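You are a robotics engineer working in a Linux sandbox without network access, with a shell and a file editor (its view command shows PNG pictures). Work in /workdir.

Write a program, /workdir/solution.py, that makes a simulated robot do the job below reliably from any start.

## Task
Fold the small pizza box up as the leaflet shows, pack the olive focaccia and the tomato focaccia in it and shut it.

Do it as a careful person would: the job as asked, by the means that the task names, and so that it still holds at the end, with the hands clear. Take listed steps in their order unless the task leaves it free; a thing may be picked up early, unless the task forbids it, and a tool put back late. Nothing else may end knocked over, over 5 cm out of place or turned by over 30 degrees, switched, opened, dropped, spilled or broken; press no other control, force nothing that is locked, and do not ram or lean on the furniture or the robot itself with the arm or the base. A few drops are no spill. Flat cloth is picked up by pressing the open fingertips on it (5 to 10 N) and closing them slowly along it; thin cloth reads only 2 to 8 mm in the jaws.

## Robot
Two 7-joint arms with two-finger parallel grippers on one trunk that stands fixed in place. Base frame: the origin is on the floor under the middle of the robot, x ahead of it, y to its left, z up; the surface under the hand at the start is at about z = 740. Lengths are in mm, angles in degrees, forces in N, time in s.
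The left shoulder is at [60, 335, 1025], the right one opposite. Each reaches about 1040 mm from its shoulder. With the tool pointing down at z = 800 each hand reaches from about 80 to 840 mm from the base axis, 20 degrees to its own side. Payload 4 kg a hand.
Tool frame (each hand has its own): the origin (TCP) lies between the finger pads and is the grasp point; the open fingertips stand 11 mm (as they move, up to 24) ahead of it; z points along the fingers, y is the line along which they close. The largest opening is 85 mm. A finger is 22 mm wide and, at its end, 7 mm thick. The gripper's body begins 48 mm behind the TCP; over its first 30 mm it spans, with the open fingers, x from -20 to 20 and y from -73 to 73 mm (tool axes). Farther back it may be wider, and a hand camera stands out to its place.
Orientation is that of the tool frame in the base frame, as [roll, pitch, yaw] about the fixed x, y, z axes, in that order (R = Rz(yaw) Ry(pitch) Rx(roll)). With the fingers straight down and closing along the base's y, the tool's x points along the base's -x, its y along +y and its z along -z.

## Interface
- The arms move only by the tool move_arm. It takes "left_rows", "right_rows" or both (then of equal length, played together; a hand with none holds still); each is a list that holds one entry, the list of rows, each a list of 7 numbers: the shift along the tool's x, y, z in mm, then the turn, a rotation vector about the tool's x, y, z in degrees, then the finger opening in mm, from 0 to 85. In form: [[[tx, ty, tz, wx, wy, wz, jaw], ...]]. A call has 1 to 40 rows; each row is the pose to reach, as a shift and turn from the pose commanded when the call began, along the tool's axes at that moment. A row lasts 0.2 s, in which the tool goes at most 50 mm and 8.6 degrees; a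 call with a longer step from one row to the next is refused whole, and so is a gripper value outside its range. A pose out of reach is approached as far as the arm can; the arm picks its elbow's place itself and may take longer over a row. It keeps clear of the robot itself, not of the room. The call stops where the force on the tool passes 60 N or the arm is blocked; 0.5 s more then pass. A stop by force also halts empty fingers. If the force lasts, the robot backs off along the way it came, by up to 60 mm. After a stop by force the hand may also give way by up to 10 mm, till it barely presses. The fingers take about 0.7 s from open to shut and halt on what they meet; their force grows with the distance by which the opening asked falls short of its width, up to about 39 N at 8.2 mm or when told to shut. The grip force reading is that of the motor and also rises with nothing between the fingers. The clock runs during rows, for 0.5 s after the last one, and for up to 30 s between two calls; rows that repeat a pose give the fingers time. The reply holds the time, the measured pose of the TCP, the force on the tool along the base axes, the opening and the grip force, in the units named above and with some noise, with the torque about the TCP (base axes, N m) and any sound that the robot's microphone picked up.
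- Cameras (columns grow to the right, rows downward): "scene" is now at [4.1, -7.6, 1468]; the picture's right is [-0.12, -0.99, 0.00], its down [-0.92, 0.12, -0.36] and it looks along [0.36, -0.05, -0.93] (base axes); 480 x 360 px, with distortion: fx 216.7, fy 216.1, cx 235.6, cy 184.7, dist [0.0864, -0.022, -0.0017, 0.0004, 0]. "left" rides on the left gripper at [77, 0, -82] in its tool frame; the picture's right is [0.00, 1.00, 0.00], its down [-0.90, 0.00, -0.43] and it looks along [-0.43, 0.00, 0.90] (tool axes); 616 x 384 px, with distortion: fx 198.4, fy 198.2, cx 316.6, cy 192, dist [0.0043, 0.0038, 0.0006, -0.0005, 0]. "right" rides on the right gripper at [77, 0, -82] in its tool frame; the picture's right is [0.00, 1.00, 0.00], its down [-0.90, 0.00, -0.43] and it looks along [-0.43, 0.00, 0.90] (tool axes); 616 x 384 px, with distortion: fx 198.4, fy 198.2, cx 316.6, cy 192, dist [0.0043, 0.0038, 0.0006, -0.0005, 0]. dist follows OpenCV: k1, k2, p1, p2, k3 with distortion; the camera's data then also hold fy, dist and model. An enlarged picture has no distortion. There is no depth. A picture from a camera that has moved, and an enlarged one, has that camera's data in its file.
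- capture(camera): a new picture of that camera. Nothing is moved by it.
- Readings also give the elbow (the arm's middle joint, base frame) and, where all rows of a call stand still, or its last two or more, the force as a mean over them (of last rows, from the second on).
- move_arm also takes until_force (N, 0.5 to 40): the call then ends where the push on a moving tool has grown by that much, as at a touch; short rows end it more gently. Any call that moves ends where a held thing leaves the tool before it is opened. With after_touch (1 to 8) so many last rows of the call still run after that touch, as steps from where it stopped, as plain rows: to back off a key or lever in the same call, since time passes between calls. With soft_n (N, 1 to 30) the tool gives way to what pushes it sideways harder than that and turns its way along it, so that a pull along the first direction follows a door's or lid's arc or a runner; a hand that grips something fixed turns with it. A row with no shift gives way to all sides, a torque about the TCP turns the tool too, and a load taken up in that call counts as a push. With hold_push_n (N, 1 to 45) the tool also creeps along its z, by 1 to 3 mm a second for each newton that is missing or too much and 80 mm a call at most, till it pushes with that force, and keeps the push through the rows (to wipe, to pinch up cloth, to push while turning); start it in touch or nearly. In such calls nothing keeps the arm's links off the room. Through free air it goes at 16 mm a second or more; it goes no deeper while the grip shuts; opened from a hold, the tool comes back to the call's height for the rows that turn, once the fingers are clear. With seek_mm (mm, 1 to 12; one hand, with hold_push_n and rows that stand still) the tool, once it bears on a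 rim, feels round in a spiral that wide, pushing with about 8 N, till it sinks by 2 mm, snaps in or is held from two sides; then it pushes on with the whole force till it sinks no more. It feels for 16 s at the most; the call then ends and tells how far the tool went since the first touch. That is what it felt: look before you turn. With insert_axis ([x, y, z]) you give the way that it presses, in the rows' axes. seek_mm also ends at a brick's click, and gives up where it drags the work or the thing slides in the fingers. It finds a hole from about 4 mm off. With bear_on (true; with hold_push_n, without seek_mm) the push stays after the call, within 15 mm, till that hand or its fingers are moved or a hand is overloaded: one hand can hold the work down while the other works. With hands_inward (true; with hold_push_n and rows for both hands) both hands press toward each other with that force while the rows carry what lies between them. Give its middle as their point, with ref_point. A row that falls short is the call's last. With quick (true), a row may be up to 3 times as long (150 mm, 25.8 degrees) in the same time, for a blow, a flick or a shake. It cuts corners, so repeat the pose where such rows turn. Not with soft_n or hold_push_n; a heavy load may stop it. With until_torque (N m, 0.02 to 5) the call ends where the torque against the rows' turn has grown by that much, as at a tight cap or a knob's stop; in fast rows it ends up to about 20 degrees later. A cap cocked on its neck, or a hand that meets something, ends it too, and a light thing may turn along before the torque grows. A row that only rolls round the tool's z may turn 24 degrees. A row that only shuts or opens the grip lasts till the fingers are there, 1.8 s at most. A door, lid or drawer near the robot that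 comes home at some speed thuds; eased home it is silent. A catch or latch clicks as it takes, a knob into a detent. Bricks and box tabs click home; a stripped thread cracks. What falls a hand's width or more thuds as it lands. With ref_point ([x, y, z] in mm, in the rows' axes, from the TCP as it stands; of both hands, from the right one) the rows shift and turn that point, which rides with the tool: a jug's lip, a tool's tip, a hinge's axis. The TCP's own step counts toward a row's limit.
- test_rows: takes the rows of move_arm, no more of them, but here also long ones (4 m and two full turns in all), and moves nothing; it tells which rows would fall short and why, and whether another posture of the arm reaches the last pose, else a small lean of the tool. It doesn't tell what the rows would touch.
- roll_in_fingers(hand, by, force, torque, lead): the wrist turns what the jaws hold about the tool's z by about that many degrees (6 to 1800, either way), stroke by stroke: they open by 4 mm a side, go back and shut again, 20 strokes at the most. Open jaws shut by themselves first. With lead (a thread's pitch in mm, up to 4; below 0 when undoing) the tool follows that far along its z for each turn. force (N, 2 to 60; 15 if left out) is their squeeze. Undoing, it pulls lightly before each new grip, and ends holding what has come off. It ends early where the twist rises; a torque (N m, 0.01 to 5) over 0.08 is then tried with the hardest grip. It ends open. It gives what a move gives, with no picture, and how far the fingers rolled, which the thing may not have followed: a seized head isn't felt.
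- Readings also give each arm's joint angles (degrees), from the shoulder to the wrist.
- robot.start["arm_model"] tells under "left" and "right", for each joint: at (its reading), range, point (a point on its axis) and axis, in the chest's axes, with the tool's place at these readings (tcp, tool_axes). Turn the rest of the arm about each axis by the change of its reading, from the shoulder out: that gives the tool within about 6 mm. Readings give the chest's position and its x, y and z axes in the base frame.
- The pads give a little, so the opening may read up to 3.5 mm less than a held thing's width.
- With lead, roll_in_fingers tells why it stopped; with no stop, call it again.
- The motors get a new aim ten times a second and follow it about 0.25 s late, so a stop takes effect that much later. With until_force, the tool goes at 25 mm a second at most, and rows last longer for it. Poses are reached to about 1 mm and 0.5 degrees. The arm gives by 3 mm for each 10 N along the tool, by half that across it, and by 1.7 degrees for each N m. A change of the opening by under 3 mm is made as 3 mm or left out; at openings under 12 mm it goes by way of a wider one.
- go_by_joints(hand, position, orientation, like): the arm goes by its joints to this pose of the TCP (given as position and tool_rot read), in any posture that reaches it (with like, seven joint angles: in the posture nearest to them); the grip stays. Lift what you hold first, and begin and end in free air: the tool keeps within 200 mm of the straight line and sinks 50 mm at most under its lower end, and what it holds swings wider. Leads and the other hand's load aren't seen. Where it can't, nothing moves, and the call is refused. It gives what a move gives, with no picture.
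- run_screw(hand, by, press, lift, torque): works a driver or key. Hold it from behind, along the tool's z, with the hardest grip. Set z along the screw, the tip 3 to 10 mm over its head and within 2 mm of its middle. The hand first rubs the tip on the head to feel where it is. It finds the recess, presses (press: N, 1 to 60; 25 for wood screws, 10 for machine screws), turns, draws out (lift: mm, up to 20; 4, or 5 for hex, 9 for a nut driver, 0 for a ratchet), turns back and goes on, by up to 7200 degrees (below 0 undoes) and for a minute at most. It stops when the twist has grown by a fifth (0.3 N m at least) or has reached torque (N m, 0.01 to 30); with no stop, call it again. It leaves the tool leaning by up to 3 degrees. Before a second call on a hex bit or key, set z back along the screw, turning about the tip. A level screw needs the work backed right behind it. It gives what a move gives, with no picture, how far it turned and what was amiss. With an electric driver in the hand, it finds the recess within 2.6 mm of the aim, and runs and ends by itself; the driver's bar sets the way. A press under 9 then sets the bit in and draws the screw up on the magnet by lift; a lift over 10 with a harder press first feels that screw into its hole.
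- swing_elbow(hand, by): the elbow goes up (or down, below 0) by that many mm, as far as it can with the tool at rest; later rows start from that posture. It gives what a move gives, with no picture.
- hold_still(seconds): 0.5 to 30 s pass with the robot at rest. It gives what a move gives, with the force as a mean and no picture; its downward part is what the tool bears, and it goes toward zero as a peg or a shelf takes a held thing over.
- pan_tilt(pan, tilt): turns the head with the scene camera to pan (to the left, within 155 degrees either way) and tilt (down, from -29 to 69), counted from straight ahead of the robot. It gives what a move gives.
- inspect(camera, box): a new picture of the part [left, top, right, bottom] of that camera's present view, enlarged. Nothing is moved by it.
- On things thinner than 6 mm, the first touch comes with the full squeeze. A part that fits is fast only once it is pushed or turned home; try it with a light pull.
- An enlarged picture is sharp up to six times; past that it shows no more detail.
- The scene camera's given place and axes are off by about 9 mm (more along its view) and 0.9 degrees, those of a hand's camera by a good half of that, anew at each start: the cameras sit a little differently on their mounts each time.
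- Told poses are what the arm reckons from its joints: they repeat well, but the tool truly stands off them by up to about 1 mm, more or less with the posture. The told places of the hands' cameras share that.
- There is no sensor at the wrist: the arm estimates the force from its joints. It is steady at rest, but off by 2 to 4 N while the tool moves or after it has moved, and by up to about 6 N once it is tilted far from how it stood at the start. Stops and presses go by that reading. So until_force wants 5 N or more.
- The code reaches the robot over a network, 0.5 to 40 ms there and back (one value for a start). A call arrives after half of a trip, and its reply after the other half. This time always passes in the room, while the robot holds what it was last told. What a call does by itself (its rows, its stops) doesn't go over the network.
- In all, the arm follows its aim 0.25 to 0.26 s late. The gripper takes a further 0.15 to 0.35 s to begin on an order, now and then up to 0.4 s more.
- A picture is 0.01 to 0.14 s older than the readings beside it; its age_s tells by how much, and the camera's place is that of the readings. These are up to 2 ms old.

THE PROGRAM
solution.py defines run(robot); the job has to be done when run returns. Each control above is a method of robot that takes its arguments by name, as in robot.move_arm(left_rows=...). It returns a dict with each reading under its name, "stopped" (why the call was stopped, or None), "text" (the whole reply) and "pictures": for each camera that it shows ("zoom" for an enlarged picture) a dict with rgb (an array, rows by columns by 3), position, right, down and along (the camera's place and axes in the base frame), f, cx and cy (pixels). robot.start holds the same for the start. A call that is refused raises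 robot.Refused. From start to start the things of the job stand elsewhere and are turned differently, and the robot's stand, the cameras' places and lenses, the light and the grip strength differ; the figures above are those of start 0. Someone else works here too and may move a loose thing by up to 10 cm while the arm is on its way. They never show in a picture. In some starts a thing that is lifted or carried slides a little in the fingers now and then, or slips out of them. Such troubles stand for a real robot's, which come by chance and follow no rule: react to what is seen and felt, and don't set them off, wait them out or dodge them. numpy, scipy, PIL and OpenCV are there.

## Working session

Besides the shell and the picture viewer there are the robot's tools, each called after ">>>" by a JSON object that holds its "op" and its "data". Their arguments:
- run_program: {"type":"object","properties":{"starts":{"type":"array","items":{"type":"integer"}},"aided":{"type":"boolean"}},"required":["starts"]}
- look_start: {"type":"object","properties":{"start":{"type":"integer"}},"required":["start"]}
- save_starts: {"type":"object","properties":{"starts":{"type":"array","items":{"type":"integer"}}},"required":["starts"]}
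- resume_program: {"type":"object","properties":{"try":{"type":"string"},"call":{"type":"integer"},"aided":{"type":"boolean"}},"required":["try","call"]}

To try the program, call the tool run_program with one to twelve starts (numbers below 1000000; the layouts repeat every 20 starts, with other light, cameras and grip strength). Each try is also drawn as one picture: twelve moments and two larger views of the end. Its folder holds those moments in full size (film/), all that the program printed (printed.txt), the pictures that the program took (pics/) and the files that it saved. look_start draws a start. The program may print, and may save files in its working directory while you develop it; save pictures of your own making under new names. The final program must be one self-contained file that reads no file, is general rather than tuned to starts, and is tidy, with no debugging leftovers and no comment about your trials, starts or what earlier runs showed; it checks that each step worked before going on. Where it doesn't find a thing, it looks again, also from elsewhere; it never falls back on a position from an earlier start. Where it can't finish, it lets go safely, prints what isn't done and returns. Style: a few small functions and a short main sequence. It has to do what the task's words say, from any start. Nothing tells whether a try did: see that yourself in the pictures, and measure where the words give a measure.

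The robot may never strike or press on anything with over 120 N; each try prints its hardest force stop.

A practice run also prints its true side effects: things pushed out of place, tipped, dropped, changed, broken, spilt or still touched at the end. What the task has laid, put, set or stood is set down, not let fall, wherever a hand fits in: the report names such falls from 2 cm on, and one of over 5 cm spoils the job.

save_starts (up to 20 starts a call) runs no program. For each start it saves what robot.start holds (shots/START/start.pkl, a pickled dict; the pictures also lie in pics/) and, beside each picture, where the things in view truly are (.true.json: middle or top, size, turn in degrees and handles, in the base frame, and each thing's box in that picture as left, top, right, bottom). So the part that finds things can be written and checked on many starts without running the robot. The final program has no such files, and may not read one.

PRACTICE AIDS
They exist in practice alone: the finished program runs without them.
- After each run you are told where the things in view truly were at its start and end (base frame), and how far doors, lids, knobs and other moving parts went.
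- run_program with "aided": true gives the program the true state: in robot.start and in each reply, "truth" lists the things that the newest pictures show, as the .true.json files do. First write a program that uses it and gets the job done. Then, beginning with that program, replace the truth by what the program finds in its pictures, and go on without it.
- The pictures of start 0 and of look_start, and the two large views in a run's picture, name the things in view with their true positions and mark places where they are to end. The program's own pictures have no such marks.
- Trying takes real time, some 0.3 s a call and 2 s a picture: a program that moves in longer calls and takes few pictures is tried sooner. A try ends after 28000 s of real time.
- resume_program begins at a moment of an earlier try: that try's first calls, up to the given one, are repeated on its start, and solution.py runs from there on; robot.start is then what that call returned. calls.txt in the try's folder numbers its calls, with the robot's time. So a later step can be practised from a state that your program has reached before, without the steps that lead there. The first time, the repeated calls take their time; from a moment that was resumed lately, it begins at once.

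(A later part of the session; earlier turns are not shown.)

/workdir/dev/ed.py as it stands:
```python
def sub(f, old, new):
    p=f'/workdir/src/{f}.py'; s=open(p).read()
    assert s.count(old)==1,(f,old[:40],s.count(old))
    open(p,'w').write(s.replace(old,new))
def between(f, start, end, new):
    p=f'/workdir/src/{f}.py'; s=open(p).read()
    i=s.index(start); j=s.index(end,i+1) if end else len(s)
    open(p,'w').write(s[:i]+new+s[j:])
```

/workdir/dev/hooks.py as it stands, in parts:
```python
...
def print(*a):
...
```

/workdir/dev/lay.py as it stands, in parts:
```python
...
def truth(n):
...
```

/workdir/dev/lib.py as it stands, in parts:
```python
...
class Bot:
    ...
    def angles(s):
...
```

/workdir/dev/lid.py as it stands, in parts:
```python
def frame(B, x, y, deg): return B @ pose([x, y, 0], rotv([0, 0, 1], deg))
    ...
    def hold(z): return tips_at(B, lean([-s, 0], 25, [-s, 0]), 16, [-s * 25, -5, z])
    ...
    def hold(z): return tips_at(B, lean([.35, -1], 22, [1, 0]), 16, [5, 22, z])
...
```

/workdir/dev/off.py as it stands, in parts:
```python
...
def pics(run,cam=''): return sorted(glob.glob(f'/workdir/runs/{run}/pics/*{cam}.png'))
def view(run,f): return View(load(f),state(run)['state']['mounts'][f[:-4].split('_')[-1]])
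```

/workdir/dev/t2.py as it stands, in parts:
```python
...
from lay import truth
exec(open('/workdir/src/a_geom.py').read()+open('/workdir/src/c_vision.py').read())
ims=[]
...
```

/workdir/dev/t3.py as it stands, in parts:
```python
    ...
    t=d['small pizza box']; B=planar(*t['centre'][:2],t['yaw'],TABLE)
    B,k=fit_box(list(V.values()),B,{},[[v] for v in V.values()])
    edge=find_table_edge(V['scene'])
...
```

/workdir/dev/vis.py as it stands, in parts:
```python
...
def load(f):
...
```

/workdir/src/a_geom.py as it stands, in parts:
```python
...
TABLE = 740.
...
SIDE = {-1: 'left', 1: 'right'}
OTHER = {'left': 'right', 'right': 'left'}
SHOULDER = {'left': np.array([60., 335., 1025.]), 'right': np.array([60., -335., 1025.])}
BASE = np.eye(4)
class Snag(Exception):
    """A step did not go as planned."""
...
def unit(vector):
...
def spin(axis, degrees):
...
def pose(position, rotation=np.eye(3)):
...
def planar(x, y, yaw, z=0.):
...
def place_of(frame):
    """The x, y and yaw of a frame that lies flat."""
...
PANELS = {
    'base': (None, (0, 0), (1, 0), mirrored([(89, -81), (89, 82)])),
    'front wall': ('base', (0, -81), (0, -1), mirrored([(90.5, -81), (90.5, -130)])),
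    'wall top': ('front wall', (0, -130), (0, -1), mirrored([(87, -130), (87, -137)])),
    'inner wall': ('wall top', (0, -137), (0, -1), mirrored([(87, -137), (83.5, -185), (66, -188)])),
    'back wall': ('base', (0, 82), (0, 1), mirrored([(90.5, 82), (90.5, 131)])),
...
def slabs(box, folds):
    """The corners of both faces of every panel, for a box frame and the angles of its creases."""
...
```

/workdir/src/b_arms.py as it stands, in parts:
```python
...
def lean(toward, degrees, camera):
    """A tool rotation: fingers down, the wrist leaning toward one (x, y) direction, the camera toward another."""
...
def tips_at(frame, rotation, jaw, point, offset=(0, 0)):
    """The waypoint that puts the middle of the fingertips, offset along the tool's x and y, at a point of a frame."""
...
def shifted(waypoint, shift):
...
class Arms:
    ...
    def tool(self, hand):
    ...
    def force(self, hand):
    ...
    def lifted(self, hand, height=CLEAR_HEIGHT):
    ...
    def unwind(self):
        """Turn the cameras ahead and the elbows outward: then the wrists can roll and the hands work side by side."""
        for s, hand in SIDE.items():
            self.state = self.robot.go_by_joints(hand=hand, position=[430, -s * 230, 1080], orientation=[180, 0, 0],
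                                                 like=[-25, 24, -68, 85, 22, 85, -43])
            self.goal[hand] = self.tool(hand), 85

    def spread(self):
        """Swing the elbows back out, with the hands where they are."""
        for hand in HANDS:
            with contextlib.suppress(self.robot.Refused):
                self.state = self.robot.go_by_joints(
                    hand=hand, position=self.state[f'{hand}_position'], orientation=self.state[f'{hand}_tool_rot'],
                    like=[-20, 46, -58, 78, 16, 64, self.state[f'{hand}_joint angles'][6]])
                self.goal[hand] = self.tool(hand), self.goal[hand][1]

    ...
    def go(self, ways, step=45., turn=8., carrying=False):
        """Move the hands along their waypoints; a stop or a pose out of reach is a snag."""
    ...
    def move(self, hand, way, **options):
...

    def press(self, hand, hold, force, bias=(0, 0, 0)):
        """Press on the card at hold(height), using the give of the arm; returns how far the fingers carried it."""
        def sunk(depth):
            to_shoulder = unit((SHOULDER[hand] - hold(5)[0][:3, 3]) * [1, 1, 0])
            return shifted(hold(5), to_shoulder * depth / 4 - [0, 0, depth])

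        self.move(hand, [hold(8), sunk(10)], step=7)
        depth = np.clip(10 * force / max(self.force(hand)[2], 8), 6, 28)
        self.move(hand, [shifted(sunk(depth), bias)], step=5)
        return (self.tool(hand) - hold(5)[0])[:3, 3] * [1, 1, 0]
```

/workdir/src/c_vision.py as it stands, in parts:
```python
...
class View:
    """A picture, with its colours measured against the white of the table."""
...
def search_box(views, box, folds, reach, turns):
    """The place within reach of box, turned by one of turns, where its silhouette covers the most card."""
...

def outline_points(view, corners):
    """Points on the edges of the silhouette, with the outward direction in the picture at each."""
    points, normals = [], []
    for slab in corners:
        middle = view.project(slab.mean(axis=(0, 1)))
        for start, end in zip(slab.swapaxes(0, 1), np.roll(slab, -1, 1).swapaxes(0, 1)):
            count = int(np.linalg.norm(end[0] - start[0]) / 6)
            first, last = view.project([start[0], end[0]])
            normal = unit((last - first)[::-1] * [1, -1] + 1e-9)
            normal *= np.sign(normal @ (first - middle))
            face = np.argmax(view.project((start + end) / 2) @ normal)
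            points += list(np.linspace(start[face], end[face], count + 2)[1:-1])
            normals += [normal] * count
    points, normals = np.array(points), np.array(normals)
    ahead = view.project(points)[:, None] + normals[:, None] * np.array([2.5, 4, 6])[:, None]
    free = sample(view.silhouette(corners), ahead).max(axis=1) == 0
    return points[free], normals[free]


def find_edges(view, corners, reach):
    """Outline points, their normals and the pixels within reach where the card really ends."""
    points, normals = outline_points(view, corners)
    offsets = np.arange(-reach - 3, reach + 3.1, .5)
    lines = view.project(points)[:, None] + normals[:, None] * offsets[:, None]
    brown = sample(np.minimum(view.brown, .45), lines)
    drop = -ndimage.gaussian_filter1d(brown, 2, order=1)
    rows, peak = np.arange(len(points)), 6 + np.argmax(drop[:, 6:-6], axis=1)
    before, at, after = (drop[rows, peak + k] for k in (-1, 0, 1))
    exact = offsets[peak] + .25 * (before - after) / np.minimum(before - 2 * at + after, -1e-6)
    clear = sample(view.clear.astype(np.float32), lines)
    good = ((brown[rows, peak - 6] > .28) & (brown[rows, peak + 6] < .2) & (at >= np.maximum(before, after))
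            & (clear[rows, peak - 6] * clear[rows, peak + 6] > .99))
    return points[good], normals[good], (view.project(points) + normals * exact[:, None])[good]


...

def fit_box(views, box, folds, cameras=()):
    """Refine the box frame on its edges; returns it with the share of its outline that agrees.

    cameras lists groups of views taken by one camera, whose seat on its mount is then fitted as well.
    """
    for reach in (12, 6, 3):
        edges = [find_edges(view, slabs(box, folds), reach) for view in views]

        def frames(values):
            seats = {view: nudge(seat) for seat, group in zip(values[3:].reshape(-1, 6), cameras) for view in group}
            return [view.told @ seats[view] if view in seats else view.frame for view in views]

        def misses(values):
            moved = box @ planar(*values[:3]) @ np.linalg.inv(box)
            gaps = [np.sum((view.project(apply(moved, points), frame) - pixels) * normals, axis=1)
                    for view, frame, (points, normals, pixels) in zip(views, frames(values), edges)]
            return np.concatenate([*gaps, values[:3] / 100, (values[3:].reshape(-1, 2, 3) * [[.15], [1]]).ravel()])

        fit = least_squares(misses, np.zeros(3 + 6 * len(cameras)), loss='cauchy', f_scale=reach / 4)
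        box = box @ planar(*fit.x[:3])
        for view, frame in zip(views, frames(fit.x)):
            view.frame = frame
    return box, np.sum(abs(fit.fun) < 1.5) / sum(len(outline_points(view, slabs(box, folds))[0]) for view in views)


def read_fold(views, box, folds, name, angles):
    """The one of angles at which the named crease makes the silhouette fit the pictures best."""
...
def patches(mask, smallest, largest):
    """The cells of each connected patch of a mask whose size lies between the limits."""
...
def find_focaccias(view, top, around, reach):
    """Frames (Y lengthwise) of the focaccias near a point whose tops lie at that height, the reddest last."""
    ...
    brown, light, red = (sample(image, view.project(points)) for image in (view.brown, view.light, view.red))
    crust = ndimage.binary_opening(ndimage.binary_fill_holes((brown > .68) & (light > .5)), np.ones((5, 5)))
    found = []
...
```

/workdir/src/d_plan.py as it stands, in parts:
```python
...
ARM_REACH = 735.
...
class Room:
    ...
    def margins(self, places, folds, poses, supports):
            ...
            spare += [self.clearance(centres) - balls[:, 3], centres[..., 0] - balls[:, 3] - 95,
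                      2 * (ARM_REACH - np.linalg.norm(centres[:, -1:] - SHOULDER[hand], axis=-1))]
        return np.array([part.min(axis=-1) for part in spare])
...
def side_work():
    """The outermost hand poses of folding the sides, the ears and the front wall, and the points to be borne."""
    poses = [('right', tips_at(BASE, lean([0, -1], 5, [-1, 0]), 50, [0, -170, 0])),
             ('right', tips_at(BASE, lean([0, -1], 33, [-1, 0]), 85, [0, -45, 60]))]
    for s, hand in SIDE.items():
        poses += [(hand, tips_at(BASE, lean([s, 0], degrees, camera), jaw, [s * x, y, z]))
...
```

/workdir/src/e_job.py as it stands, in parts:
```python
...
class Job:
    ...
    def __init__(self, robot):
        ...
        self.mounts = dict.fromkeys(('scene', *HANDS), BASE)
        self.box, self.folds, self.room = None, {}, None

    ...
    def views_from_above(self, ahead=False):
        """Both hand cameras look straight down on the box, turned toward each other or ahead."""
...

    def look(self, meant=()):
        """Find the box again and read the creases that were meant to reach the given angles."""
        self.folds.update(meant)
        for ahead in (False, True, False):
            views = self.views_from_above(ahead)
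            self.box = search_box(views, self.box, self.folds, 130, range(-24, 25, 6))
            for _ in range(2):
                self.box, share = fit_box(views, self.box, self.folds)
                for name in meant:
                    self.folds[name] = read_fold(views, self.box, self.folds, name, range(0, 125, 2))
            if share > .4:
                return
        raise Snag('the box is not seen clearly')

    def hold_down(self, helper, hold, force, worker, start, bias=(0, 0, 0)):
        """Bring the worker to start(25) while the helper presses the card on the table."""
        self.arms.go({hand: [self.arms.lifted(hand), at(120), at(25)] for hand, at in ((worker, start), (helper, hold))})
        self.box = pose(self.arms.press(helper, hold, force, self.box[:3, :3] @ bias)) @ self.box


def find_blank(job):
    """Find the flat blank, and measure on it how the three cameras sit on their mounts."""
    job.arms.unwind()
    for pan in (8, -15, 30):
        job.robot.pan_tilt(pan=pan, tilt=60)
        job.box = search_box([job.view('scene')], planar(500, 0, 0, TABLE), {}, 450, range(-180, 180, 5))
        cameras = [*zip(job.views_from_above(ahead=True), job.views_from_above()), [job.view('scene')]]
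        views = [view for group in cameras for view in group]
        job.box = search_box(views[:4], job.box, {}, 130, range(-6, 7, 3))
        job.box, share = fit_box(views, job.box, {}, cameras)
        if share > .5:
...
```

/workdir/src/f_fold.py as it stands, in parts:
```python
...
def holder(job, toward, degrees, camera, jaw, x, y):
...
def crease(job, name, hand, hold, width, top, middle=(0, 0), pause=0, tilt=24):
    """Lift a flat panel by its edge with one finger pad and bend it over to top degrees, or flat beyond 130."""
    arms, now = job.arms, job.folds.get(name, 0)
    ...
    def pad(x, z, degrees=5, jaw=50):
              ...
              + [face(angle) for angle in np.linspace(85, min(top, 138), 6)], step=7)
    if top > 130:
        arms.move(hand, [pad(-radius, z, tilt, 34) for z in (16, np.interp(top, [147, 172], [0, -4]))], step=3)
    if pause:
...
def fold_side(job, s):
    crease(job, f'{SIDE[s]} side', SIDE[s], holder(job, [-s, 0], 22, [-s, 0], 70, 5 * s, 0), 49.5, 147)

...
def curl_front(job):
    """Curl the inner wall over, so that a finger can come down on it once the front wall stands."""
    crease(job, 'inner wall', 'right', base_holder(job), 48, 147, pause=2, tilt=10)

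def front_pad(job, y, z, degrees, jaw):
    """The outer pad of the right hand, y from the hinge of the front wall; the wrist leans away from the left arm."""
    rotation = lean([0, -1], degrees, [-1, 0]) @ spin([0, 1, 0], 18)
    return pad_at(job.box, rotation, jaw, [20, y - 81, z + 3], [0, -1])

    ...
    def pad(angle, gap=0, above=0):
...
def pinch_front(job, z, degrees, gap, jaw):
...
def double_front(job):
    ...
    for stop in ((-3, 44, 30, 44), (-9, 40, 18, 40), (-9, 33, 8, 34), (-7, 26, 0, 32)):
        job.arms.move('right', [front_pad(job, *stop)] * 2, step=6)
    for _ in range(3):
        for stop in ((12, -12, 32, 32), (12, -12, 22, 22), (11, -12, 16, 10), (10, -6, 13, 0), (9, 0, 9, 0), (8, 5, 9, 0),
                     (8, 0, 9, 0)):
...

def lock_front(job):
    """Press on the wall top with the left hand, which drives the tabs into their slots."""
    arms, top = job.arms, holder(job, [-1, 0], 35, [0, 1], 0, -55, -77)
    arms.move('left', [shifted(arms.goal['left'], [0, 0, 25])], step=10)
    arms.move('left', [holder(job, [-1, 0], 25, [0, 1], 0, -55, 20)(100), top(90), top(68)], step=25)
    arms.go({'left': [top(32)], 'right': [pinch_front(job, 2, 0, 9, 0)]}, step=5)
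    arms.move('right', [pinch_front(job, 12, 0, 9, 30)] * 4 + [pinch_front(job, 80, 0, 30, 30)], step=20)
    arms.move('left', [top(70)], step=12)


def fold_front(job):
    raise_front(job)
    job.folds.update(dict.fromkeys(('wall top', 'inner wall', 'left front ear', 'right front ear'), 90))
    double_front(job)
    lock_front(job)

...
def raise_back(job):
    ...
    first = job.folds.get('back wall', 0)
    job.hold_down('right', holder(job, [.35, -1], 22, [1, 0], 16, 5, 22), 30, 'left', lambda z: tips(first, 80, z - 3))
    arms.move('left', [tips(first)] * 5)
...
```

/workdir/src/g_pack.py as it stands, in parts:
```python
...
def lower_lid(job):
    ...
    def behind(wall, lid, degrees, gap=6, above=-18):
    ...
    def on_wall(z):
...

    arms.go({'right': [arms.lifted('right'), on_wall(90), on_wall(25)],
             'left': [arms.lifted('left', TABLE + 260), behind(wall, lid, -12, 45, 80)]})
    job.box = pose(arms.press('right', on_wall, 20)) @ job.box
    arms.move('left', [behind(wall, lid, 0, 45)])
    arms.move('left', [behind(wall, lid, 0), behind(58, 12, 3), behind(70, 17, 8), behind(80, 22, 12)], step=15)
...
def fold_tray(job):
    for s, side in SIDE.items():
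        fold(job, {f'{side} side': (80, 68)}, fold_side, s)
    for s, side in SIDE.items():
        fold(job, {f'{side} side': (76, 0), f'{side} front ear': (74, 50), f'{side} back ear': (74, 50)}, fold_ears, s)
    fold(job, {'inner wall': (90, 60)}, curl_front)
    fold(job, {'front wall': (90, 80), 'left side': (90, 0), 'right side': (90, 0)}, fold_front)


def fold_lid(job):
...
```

```bash
cd /workdir; cat > /tmp/e2.py <<'EOF'
exec(open('dev/ed.py').read())
sub('b_arms', "like=[-20, 46, -58, 78, 16, 64,", "like=[-25, 55, -80, 85, 38, 66,")
between('b_arms', '    def press(self', None, '''    def press(self, hand, hold, force, bias=(0, 0, 0)):
        """Press on the card at hold(height) with about that force, using the give of the arm."""
        def sunk(depth):
            to_shoulder = unit((SHOULDER[hand] - hold(5)[0][:3, 3]) * [1, 1, 0])
            return shifted(hold(5), to_shoulder * depth / 4 - [0, 0, depth])

        depth = 10
        self.move(hand, [hold(8), sunk(depth)], step=7)
        for _ in range(2):
            depth = np.clip(depth + (force - self.force(hand)[2]) / 1.8, 6, 32)
            self.move(hand, [shifted(sunk(depth), bias)], step=5)
''')
between('e_job', '    def look(self', 'def find_blank', '''    def look(self, meant=()):
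        """Find the box again and read the creases that were meant to reach the given angles."""
        self.folds.update(meant)
        loose = {name for name, angle in self.folds.items() if name in meant or angle not in (0, 90)}
        for ahead in (False, True, False):
            views = self.views_from_above(ahead)
            self.box = search_box(views, self.box, self.folds, 130, range(-24, 25, 6))
            self.box, share = fit_box(views, self.box, self.folds, loose)
            if share > .4:
                for name in [*meant] * 2:
                    self.folds[name] = read_fold(views, self.box, self.folds, name, range(0, 125, 2))
                return
        raise Snag('the box is not seen clearly')

    def hold_down(self, helper, hold, force, worker, start, bias=(0, 0, 0)):
        """Bring the worker to start(25) while the helper presses the card on the table."""
        self.arms.go({hand: [self.arms.lifted(hand), at(120), at(25)] for hand, at in ((worker, start), (helper, hold))})
        self.held_at = hold(5)[0][:3, 3]
        self.arms.press(helper, hold, force, self.box[:3, :3] @ bias)
        self.follow(helper)

    def follow(self, helper):
        """The box shifts with the fingers that press on it."""
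        before, self.held_at = self.held_at, self.arms.tool(helper)[:3, 3]
        self.box = pose((self.held_at - before) * [1, 1, 0]) @ self.box


''')
sub('e_job', "self.box, self.folds, self.room = None, {}, None", "self.box, self.folds, self.room, self.held_at = None, {}, None, None")
sub('e_job', "fit_box(views, job.box, {}, cameras)", "fit_box(views, job.box, {}, cameras=cameras)")
between('c_vision', 'def outline_points', '    points, normals = [], []', '''def outline_points(view, corners, loose):
    """Points on the edges of the silhouette, with the outward direction in the picture at each.

    The loose panels, whose angles are not known well, and those that hang on them are left out.
    """
    def firm(name):
        return name is None or (name not in loose and firm(PANELS[name][0]))

''')
sub('c_vision', '''    for slab in corners:
        middle''', '''    for slab in (slab for name, slab in zip(PANELS, corners) if firm(name)):
        middle''')
sub('c_vision', "def find_edges(view, corners, reach):", "def find_edges(view, corners, loose, reach):")
sub('c_vision', "points, normals = outline_points(view, corners)\n", "points, normals = outline_points(view, corners, loose)\n")
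sub('c_vision', "def fit_box(views, box, folds, cameras=()):", "def fit_box(views, box, folds, loose=(), cameras=()):")
sub('c_vision', "find_edges(view, slabs(box, folds), reach)", "find_edges(view, slabs(box, folds), loose, reach)")
sub('c_vision', "    return box, np.sum(abs(fit.fun) < 1.5) / sum(len(outline_points(view, slabs(box, folds))[0]) for view in views)",
"""    expected = sum(len(outline_points(view, slabs(box, folds), loose)[0]) for view in views)
    return box, np.sum(abs(fit.fun) < 1.5) / max(expected, 40)""")
sub('c_vision', "    points, normals = np.array(points), np.array(normals)\n", "    points, normals = np.array(points), np.array(normals)\n")
sub('f_fold', "bend it over to top degrees, or flat beyond 130.", "bend it over to about top degrees.")
sub('f_fold', "    if top > 130:\n        arms.move(hand, [pad(-radius, z, tilt, 34) for z in (16, np.interp(top, [147, 172], [0, -4]))], step=3)",
  "    if top > 138:\n        arms.move(hand, [pad(-radius, z, tilt, 34) for z in (16, np.interp(top, [150, 165, 172], [14, 0, -4]))], step=3)")
sub('f_fold', "49.5, 147)", "49.5, 165, pause=4)")
sub('f_fold', "48, 147, pause=2", "48, 150, pause=2")
sub('f_fold', "@ spin([0, 1, 0], 18)", "@ spin([0, 1, 0], 18 - max(degrees, 0) / 3)")
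sub('f_fold', "[20, y - 81, z + 3]", "[20, y - 81, z + 2.5]")
sub('f_fold', '''        job.arms.move('right', [front_pad(job, *stop)] * 2, step=6)
    for _ in range(3):
''', '''        job.follow('left')
        job.arms.move('right', [front_pad(job, *stop)] * 2, step=6)
        if job.arms.force('right')[2] > 29:
            raise Snag('the inner wall sits on the ears')
    for _ in range(3):
        job.follow('left')
''')
between('f_fold', 'def lock_front', 'def fold_front', '''def lock_front(job):
    """Press on the wall top with the left hand, which drives the tabs into their slots."""
    def top(z, y=-77):
        return tips_at(job.box, lean([-1, 0], 35, [0, 1]), 0, [-55, y, 55 + z])

    arms = job.arms
    arms.move('right', [pinch_front(job, 2, 0, 9, 0)], step=5)
    arms.move('left', [shifted(arms.goal['left'], [0, 0, 25])], step=10)
    arms.move('left', [top(45, 20), top(35), top(15)], step=25)
    arms.press('left', top, 40)
    arms.move('right', [pinch_front(job, 12, 0, 9, 30)] * 4 + [pinch_front(job, 80, 0, 30, 30)], step=20)
    arms.move('left', [top(15)], step=12)


''')
sub('g_pack', '''    arms.go({'right': [arms.lifted('right'), on_wall(90), on_wall(25)],
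             'left': [arms.lifted('left', TABLE + 260), behind(wall, lid, -12, 45, 80)]})
    job.box = pose(arms.press('right', on_wall, 20)) @ job.box
''', '''    arms.move('left', [arms.lifted('left', TABLE + 260)])
    job.hold_down('right', on_wall, 20, 'left', lambda z: behind(wall, lid, -12, 45, 80))
''')
sub('g_pack', "{f'{side} side': (80, 68)}", "{f'{side} side': (86, 72)}")
sub('g_pack', "{f'{side} side': (76, 0),", "{f'{side} side': (82, 0),")
sub('g_pack', "{'inner wall': (90, 60)}", "{'inner wall': (90, 66)}")
sub('g_pack', ''''right side': (90, 0)}, fold_front)
''', ''''right side': (90, 0)}, fold_front)
    job.folds.update(dict.fromkeys(('front wall', 'left side', 'right side'), 90))
''')
EOF
python3 /tmp/e2.py
cat > /tmp/t.py <<'EOF'
exec(open('/workdir/dev/off.py').read())
ims=[cv2.imread(f'/workdir/runs/045_start7/pics/{n}_right.png') for n in (312,318)]
fs=sorted(glob.glob('/workdir/runs/045_start7/film/*.png')); print([f.split('/')[-1] for f in fs])
cv2.imwrite('/tmp/m.png',np.hstack(ims))
EOF
python3 /tmp/t.py; ls runs/045_start7/pics | grep png | tail -24 | tr '\n' ' '; sed -n '234,238p' runs/045_start7/calls.txt
```

```text
['00_0s.png', '01_28s.png', '02_50s.png', '03_90s.png', '04_115s.png', '05_166s.png', '06_210s.png', '07_291s.png', '08_349s.png', '09_485s.png', '10_535s.png', '11_609s.png']
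237_right.png 253_left.png 254_right.png 271_left.png 272_right.png 286_left.png 287_right.png 289_right.png 290_scene.png 292_right.png 294_right.png 299_right.png 305_left.png 306_right.png 307_right.png 308_scene.png 310_right.png 312_right.png 318_right.png 324_left.png 325_right.png 326_right.png 354_left.png 355_right.png 234 479.8 s move_arm
235 481.5 s move_arm
236 483.0 s move_arm
237 484.9 s move_arm
238 486.4 s move_arm
```

View /tmp/m.png

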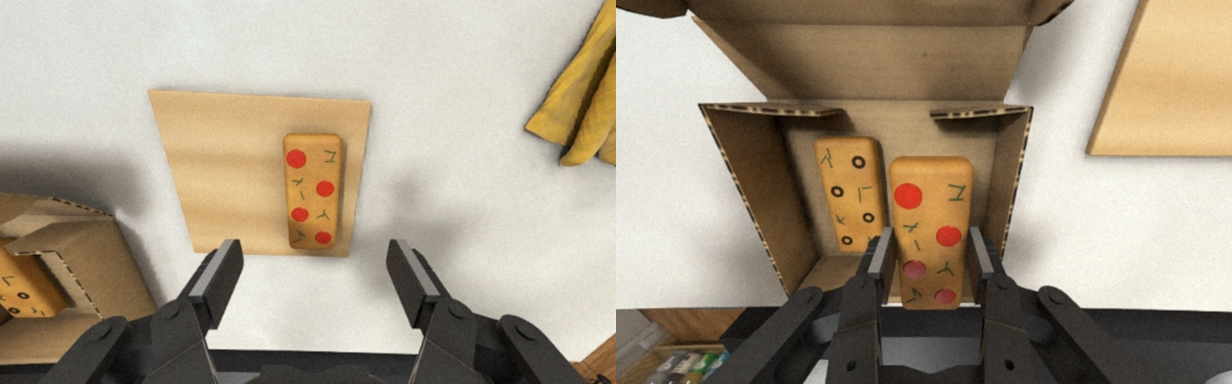

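```bash
cd /workdir; cat > /tmp/t.py <<'EOF'
exec(open('/workdir/dev/off.py').read())
np.set_printoptions(precision=2)
for run,ns in (('045_start7',(299,318)),):
  for n in ns:
    f=f'/workdir/runs/{run}/pics/{n}_right.png'; v=view(run,f)
    print(n,'foc',[(round(float(v.brown[r,316]),2),round(float(v.light[r,316]),2),round(float(v.red[r,316]),2)) for r in (170,215,255,285,303)],'card',[(round(float(v.brown[r,c]),2),round(float(v.light[r,c]),2),round(float(v.red[r,c]),2)) for r,c in ((130,290),(200,365),(200,160),(270,215))])
v=view('045_start7','/workdir/runs/045_start7/pics/312_right.png')
print('shirt',[(round(float(v.brown[r,c]),2),round(float(v.light[r,c]),2),round(float(v.red[r,c]),2)) for r,c in ((110,560),(60,590),(130,600),(140,575))], 'foc',[(round(float(v.brown[r,c]),2),round(float(v.light[r,c]),2),round(float(v.red[r,c]),2)) for r,c in ((145,312),(205,315),(240,300))],'board',[(round(float(v.brown[r,c]),2),round(float(v.light[r,c]),2),round(float(v.red[r,c]),2)) for r,c in ((160,220),(120,220))])
EOF
python3 /tmp/t.py; python3 - <<'EOF'
from PIL import Image
im=Image.open('/workdir/runs/045_start7/film/09_485s.png'); print(im.size); im.save('/tmp/m.png')
EOF
```

```text
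299 foc [(0.83, 0.94, 0.31), (0.95, 0.91, 0.31), (0.94, 0.68, 0.32), (0.99, 0.48, 0.39), (0.92, 0.5, 0.35)] card [(0.63, 0.25, 0.27), (0.53, 0.52, 0.2), (0.01, 1.0, 0.01), (0.13, 0.56, 0.06)]
318 foc [(0.8, 0.93, 0.27), (0.91, 0.89, 0.3), (0.92, 0.72, 0.32), (0.87, 0.47, 0.39), (0.91, 0.48, 0.35)] card [(0.42, 0.75, 0.15), (0.48, 0.33, 0.22), (0.8, 0.32, 0.3), (0.54, 0.41, 0.21)]
shirt [(0.79, 0.8, 0.19), (0.95, 0.73, 0.22), (0.79, 0.89, 0.2), (1.15, 0.74, 0.28)] foc [(0.91, 0.91, 0.31), (0.96, 0.95, 0.3), (1.08, 0.51, 0.38)] board [(0.49, 0.92, 0.18), (0.44, 0.98, 0.17)]
(640, 400)
```

View /tmp/m.png

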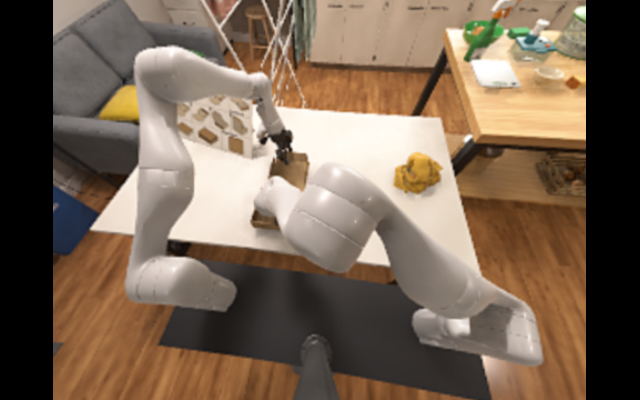

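```bash
cd /workdir; cat > /tmp/e3.py <<'EOF'
exec(open('dev/ed.py').read())
between('c_vision', "    crust = ndimage.binary_opening", None, '''    crust = ndimage.binary_opening(ndimage.binary_fill_holes((brown > .68) & (light > .38)), np.ones((7, 7)))
    found = []
    for patch in sorted(patches(crust, 1400, 3800), key=lambda patch: np.percentile(red[patch], 95)):
        middle, size, turn = cv2.minAreaRect(np.float32(points[patch][:, :2]))
        oblong = 36 < min(size) < 70 and 92 < max(size) < 135 and patch.sum() * 1.5 ** 2 > .8 * np.prod(size)
        if oblong and np.median(red[patch] / brown[patch].clip(.1)) > .28:
            found.append(planar(*middle, turn if size[0] < size[1] else turn + 90, top))
    return found
''')
sub('f_fold', "holder(job, [.35, -1], 22, [1, 0], 16, 5, 22)", "holder(job, [.35, -1], 22, [-1, 0], 0, 10, 5)")
sub('d_plan', '''                      2 * (ARM_REACH - np.linalg.norm(centres[:, -1:] - SHOULDER[hand], axis=-1))]''',
'''                      2 * (ARM_REACH - np.linalg.norm(centres[:, -1:] - SHOULDER[hand], axis=-1)),
                      np.linalg.norm(centres[:, -1:] - SHOULDER[OTHER[hand]], axis=-1) - 160]''')
between('d_plan', "    poses = [('right', tips_at(BASE, lean([0, -1], 5", "    for s, hand in SIDE.items():", '''    poses = [('right', tips_at(BASE, lean([0, -1], 5, [-1, 0]), 50, [0, -170, 0])),
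             ('right', tips_at(BASE, lean([.25, -1], 31, [-1, 0]), 85, [20, -45, 65]))]
''')
EOF
python3 /tmp/e3.py; cat > /tmp/t.py <<'EOF'
exec(open('/workdir/dev/off.py').read())
for run in ('045_start7','045_start3'):
  fs=pics(run); k=[i for i,f in enumerate(fs) if 'scene' in f][-2]
  for f in fs[k-1:]:
    if 'left' in f: continue
    v=view(run,f); h=v.frame[2,3]-TABLE
    print(f[-13:-4],round(h),[[place_of(x).round(0).tolist() for x in find_focaccias(v,TABLE+top,[480,0],420)] for top in ((28,) if h>190 else (28,80))])
bad=0
for n in range(20):
    s=pickle.load(open(f'/workdir/shots/{n}/start.pkl','rb')); d=truth(n); out=[]
    for c in ('scene','right'):
        F=find_focaccias(View(s['pictures'][c]),TABLE+28,[480,-100],420)
        out.append([ (min((round(np.linalg.norm(x[:2,3]-np.array(d[k]['centre'][:2]))),k[0]) for k in d if k.endswith('focaccia'))) for x in F])
    print(n,out,end='; ')
EOF
python3 /tmp/t.py; sed -i 's/fit_box(list(V.values()),B,{},\[\[/fit_box(list(V.values()),B,{},(),[[/' dev/t3.py; python3 dev/t3.py | cut -c1-120
```

```text
289_right 330 [[[511.0, -1.0, 89.0], [512.0, -83.0, 93.0]]]
290_scene 761 [[[503.0, -8.0, 89.0], [183.0, -353.0, 1.0], [182.0, 339.0, 1.0], [506.0, -91.0, 92.0]]]
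292_right 327 [[[377.0, 296.0, 91.0], [511.0, -4.0, 90.0], [511.0, -86.0, 92.0]]]
294_right 178 [[[514.0, -6.0, 88.0], [515.0, -87.0, 92.0]], []]
299_right 171 [[], [[394.0, 233.0, 91.0]]]
306_right 331 [[[394.0, 231.0, 90.0], [513.0, -83.0, 93.0]]]
307_right 331 [[[394.0, 231.0, 90.0], [513.0, -83.0, 92.0]]]
308_scene 761 [[[183.0, -353.0, 1.0], [182.0, 340.0, 180.0], [506.0, -91.0, 92.0]]]
310_right 328 [[[392.0, 224.0, 90.0], [511.0, -90.0, 93.0]]]
312_right 178 [[[514.0, -90.0, 92.0]], []]
318_right 170 [[[394.0, 230.0, 90.0]], [[394.0, 167.0, 90.0]]]
325_right 330 [[[394.0, 231.0, 90.0], [394.0, 167.0, 90.0]]]
326_right 330 [[[394.0, 231.0, 90.0], [394.0, 167.0, 90.0]]]
355_right 329 [[]]
304_right 318 [[]]
305_scene 746 [[[334.0, -135.0, 69.0], [182.0, -358.0, 180.0], [364.0, -57.0, 71.0]]]
307_right 315 [[[339.0, -132.0, 67.0], [369.0, -56.0, 72.0]]]
309_right 315 [[[340.0, -130.0, 67.0], [370.0, -53.0, 72.0]]]
311_right 168 [[[342.0, -132.0, 67.0], [371.0, -57.0, 70.0]], []]
316_right 161 [[], [[399.0, 177.0, 92.0]]]
323_right 318 [[[398.0, 170.0, 90.0]]]
324_right 318 [[[398.0, 170.0, 90.0]]]
325_scene 746 [[[182.0, -356.0, 180.0], [182.0, 45.0, 180.0], [364.0, -57.0, 70.0]]]
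327_right 316 [[[394.0, 166.0, 90.0], [369.0, -53.0, 72.0]]]
329_right 167 [[[398.0, 159.0, 93.0], [373.0, -54.0, 71.0]], []]
335_right 162 [[[400.0, 174.0, 90.0]], [[398.0, 113.0, 91.0]]]
342_right 319 [[[397.0, 172.0, 92.0], [397.0, 110.0, 91.0]]]
343_right 319 [[[397.0, 172.0, 92.0], [398.0, 110.0, 92.0]]]
372_right 318 [[]]
0 [[(13, 'o'), (13, 't')], [(2, 'o'), (5, 't')]]; 1 [[(5, 'o'), (4, 't')], [(14, 'o'), (12, 't')]]; 2 [[(11, 'o'), (10, 't')], [(10, 'o'), (12, 't')]]; 3 [[(8, 'o'), (9, 't')], [(6, 'o'), (7, 't')]]; 4 [[(14, 'o'), (10, 't')], [(12, 'o'), (11, 't')]]; 5 [[(10, 'o'), (11, 't')], [(5, 'o'), (4, 't')]]; 6 [[(15, 'o'), (13, 't')], [(10, 'o'), (10, 't')]]; 7 [[(15, 'o'), (334, 'o'), (14, 't')], [(6, 'o'), (5, 't')]]; 8 [[(16, 'o'), (16, 't')], [(7, 'o'), (6, 't')]]; 9 [[(28, 'o'), (26, 't')], [(6, 'o'), (7, 't')]]; 10 [[(18, 'o'), (18, 't')], [(4, 'o'), (2, 't')]]; 11 [[(27, 'o'), (27, 't')], [(6, 'o'), (5, 't')]]; 12 [[(6, 'o'), (4, 't')], [(5, 'o'), (4, 't')]]; 13 [[(10, 'o'), (10, 't')], [(2, 'o'), (3, 't')]]; 14 [[(26, 't')], [(20, 'o'), (19, 't')]]; 15 [[(13, 'o'), (13, 't')], [(9, 'o'), (8, 't')]]; 16 [[(6, 'o'), (5, 't')], [(12, 'o')]]; 17 [[(1, 'o'), (2, 't')], [(11, 'o'), (11, 't')]]; 18 [[(16, 'o'), (16, 't')], [(8, 'o'), (7, 't')]]; 19 [[(28, 'o'), (25, 't')], [(6, 'o'), (6, 't')]]; 0 [ 489.  166. -106.]->[ 500  104 -102] 25#18 strokes 1 28 tray [388 112 -90] 32#8 2s
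1 [501. 127. -94.]->[ 532   88 -102] 11#18 strokes 1 21 tray [412  56 -78] 17#1 1s
2 [375. 155. -54.]->[444 144 -90] 31#0 strokes 2 26 tray [396 144 -90] 34#8 2s
3 [372. 198.  -9.]->[444 192 -90] 31#0 strokes 8 12 tray [396 144 -90] 33#18 3s
4 [424. 147.  -4.]->[492 120 -94] 24#0 strokes 4 22 tray [396 136 -90] 30#8 2s
5 [477. 104. -86.]->[484 120 -90] 25#18 strokes 1 38 tray [396 136 -90] 28#18 1s
6 [ 435.  309. -108.]->[420 264 -90] 5#18 strokes 1 36 tray [364 232 -90] 31#0 1s
7 [406. 212. -69.]->[436 232 -90] 29#1 strokes 2 -0 tray [404 184 -90] 25#34 2s
8 [516. 170. -92.]->[500 168 -90] 27#18 strokes 1 53 tray [404 168 -90] 29#8 2s
9 [505. 229. -94.]->[ 508  232 -102] 2#1 strokes 2 20 tray [ 412  264 -102] 17#34 1s
10 [ 485.  188. -127.]->[500 128 -90] 30#0 strokes 1 30 tray [388 104 -90] 28#8 2s
11 [511. 204. -79.]->[492 160 -90] 28#18 strokes 1 22 tray [404 168 -90] 29#8 2s
12 [ 528.  175. -107.]->[540 112 -90] 30#1 strokes 1 58 tray [412  96 -78] 19#1 1s
13 [440. 175.  20.]->[540  72 -94] 27#0 strokes 6 22 tray [388 104 -90] 28#8 2s
14 [ 481.  203. -117.]->[484 176 -90] 30#1 strokes 1 30 tray [396 136 -90] 30#8 2s
15 [ 505.   73. -122.]->[564  16 -90] 26#18 strokes 1 35 tray [380  72 -90] 23#8 2s
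16 [490. 310. -87.]->[ 436  296 -102] 12#42 strokes 3 -3 tray [356 296 -98] 23#18 1s
17 [545. 178. -91.]->[492 168 -86] 27#18 strokes 1 40 tray [396 160 -90] 29#18 2s
18 [ 398.  230. -137.]->[452 200 -90] 34#1 strokes 2 35 tray [404 168 -90] 29#8 2s
19 [535. 210. -89.]->[516 152 -90] 28#52 strokes 1 34 tray [404 168 -90] 29#8 1s
```

```bash
cd /workdir; sed -i 's/extra = \[l\[:150\] for l in r\[.text.\].split(.\\n.) if l and not l.startswith((/&"stops so far", /' dev/hooks.py; grep -c "stops so far" dev/hooks.py; dev/build.sh
```

```text
1
1217 solution.py
```

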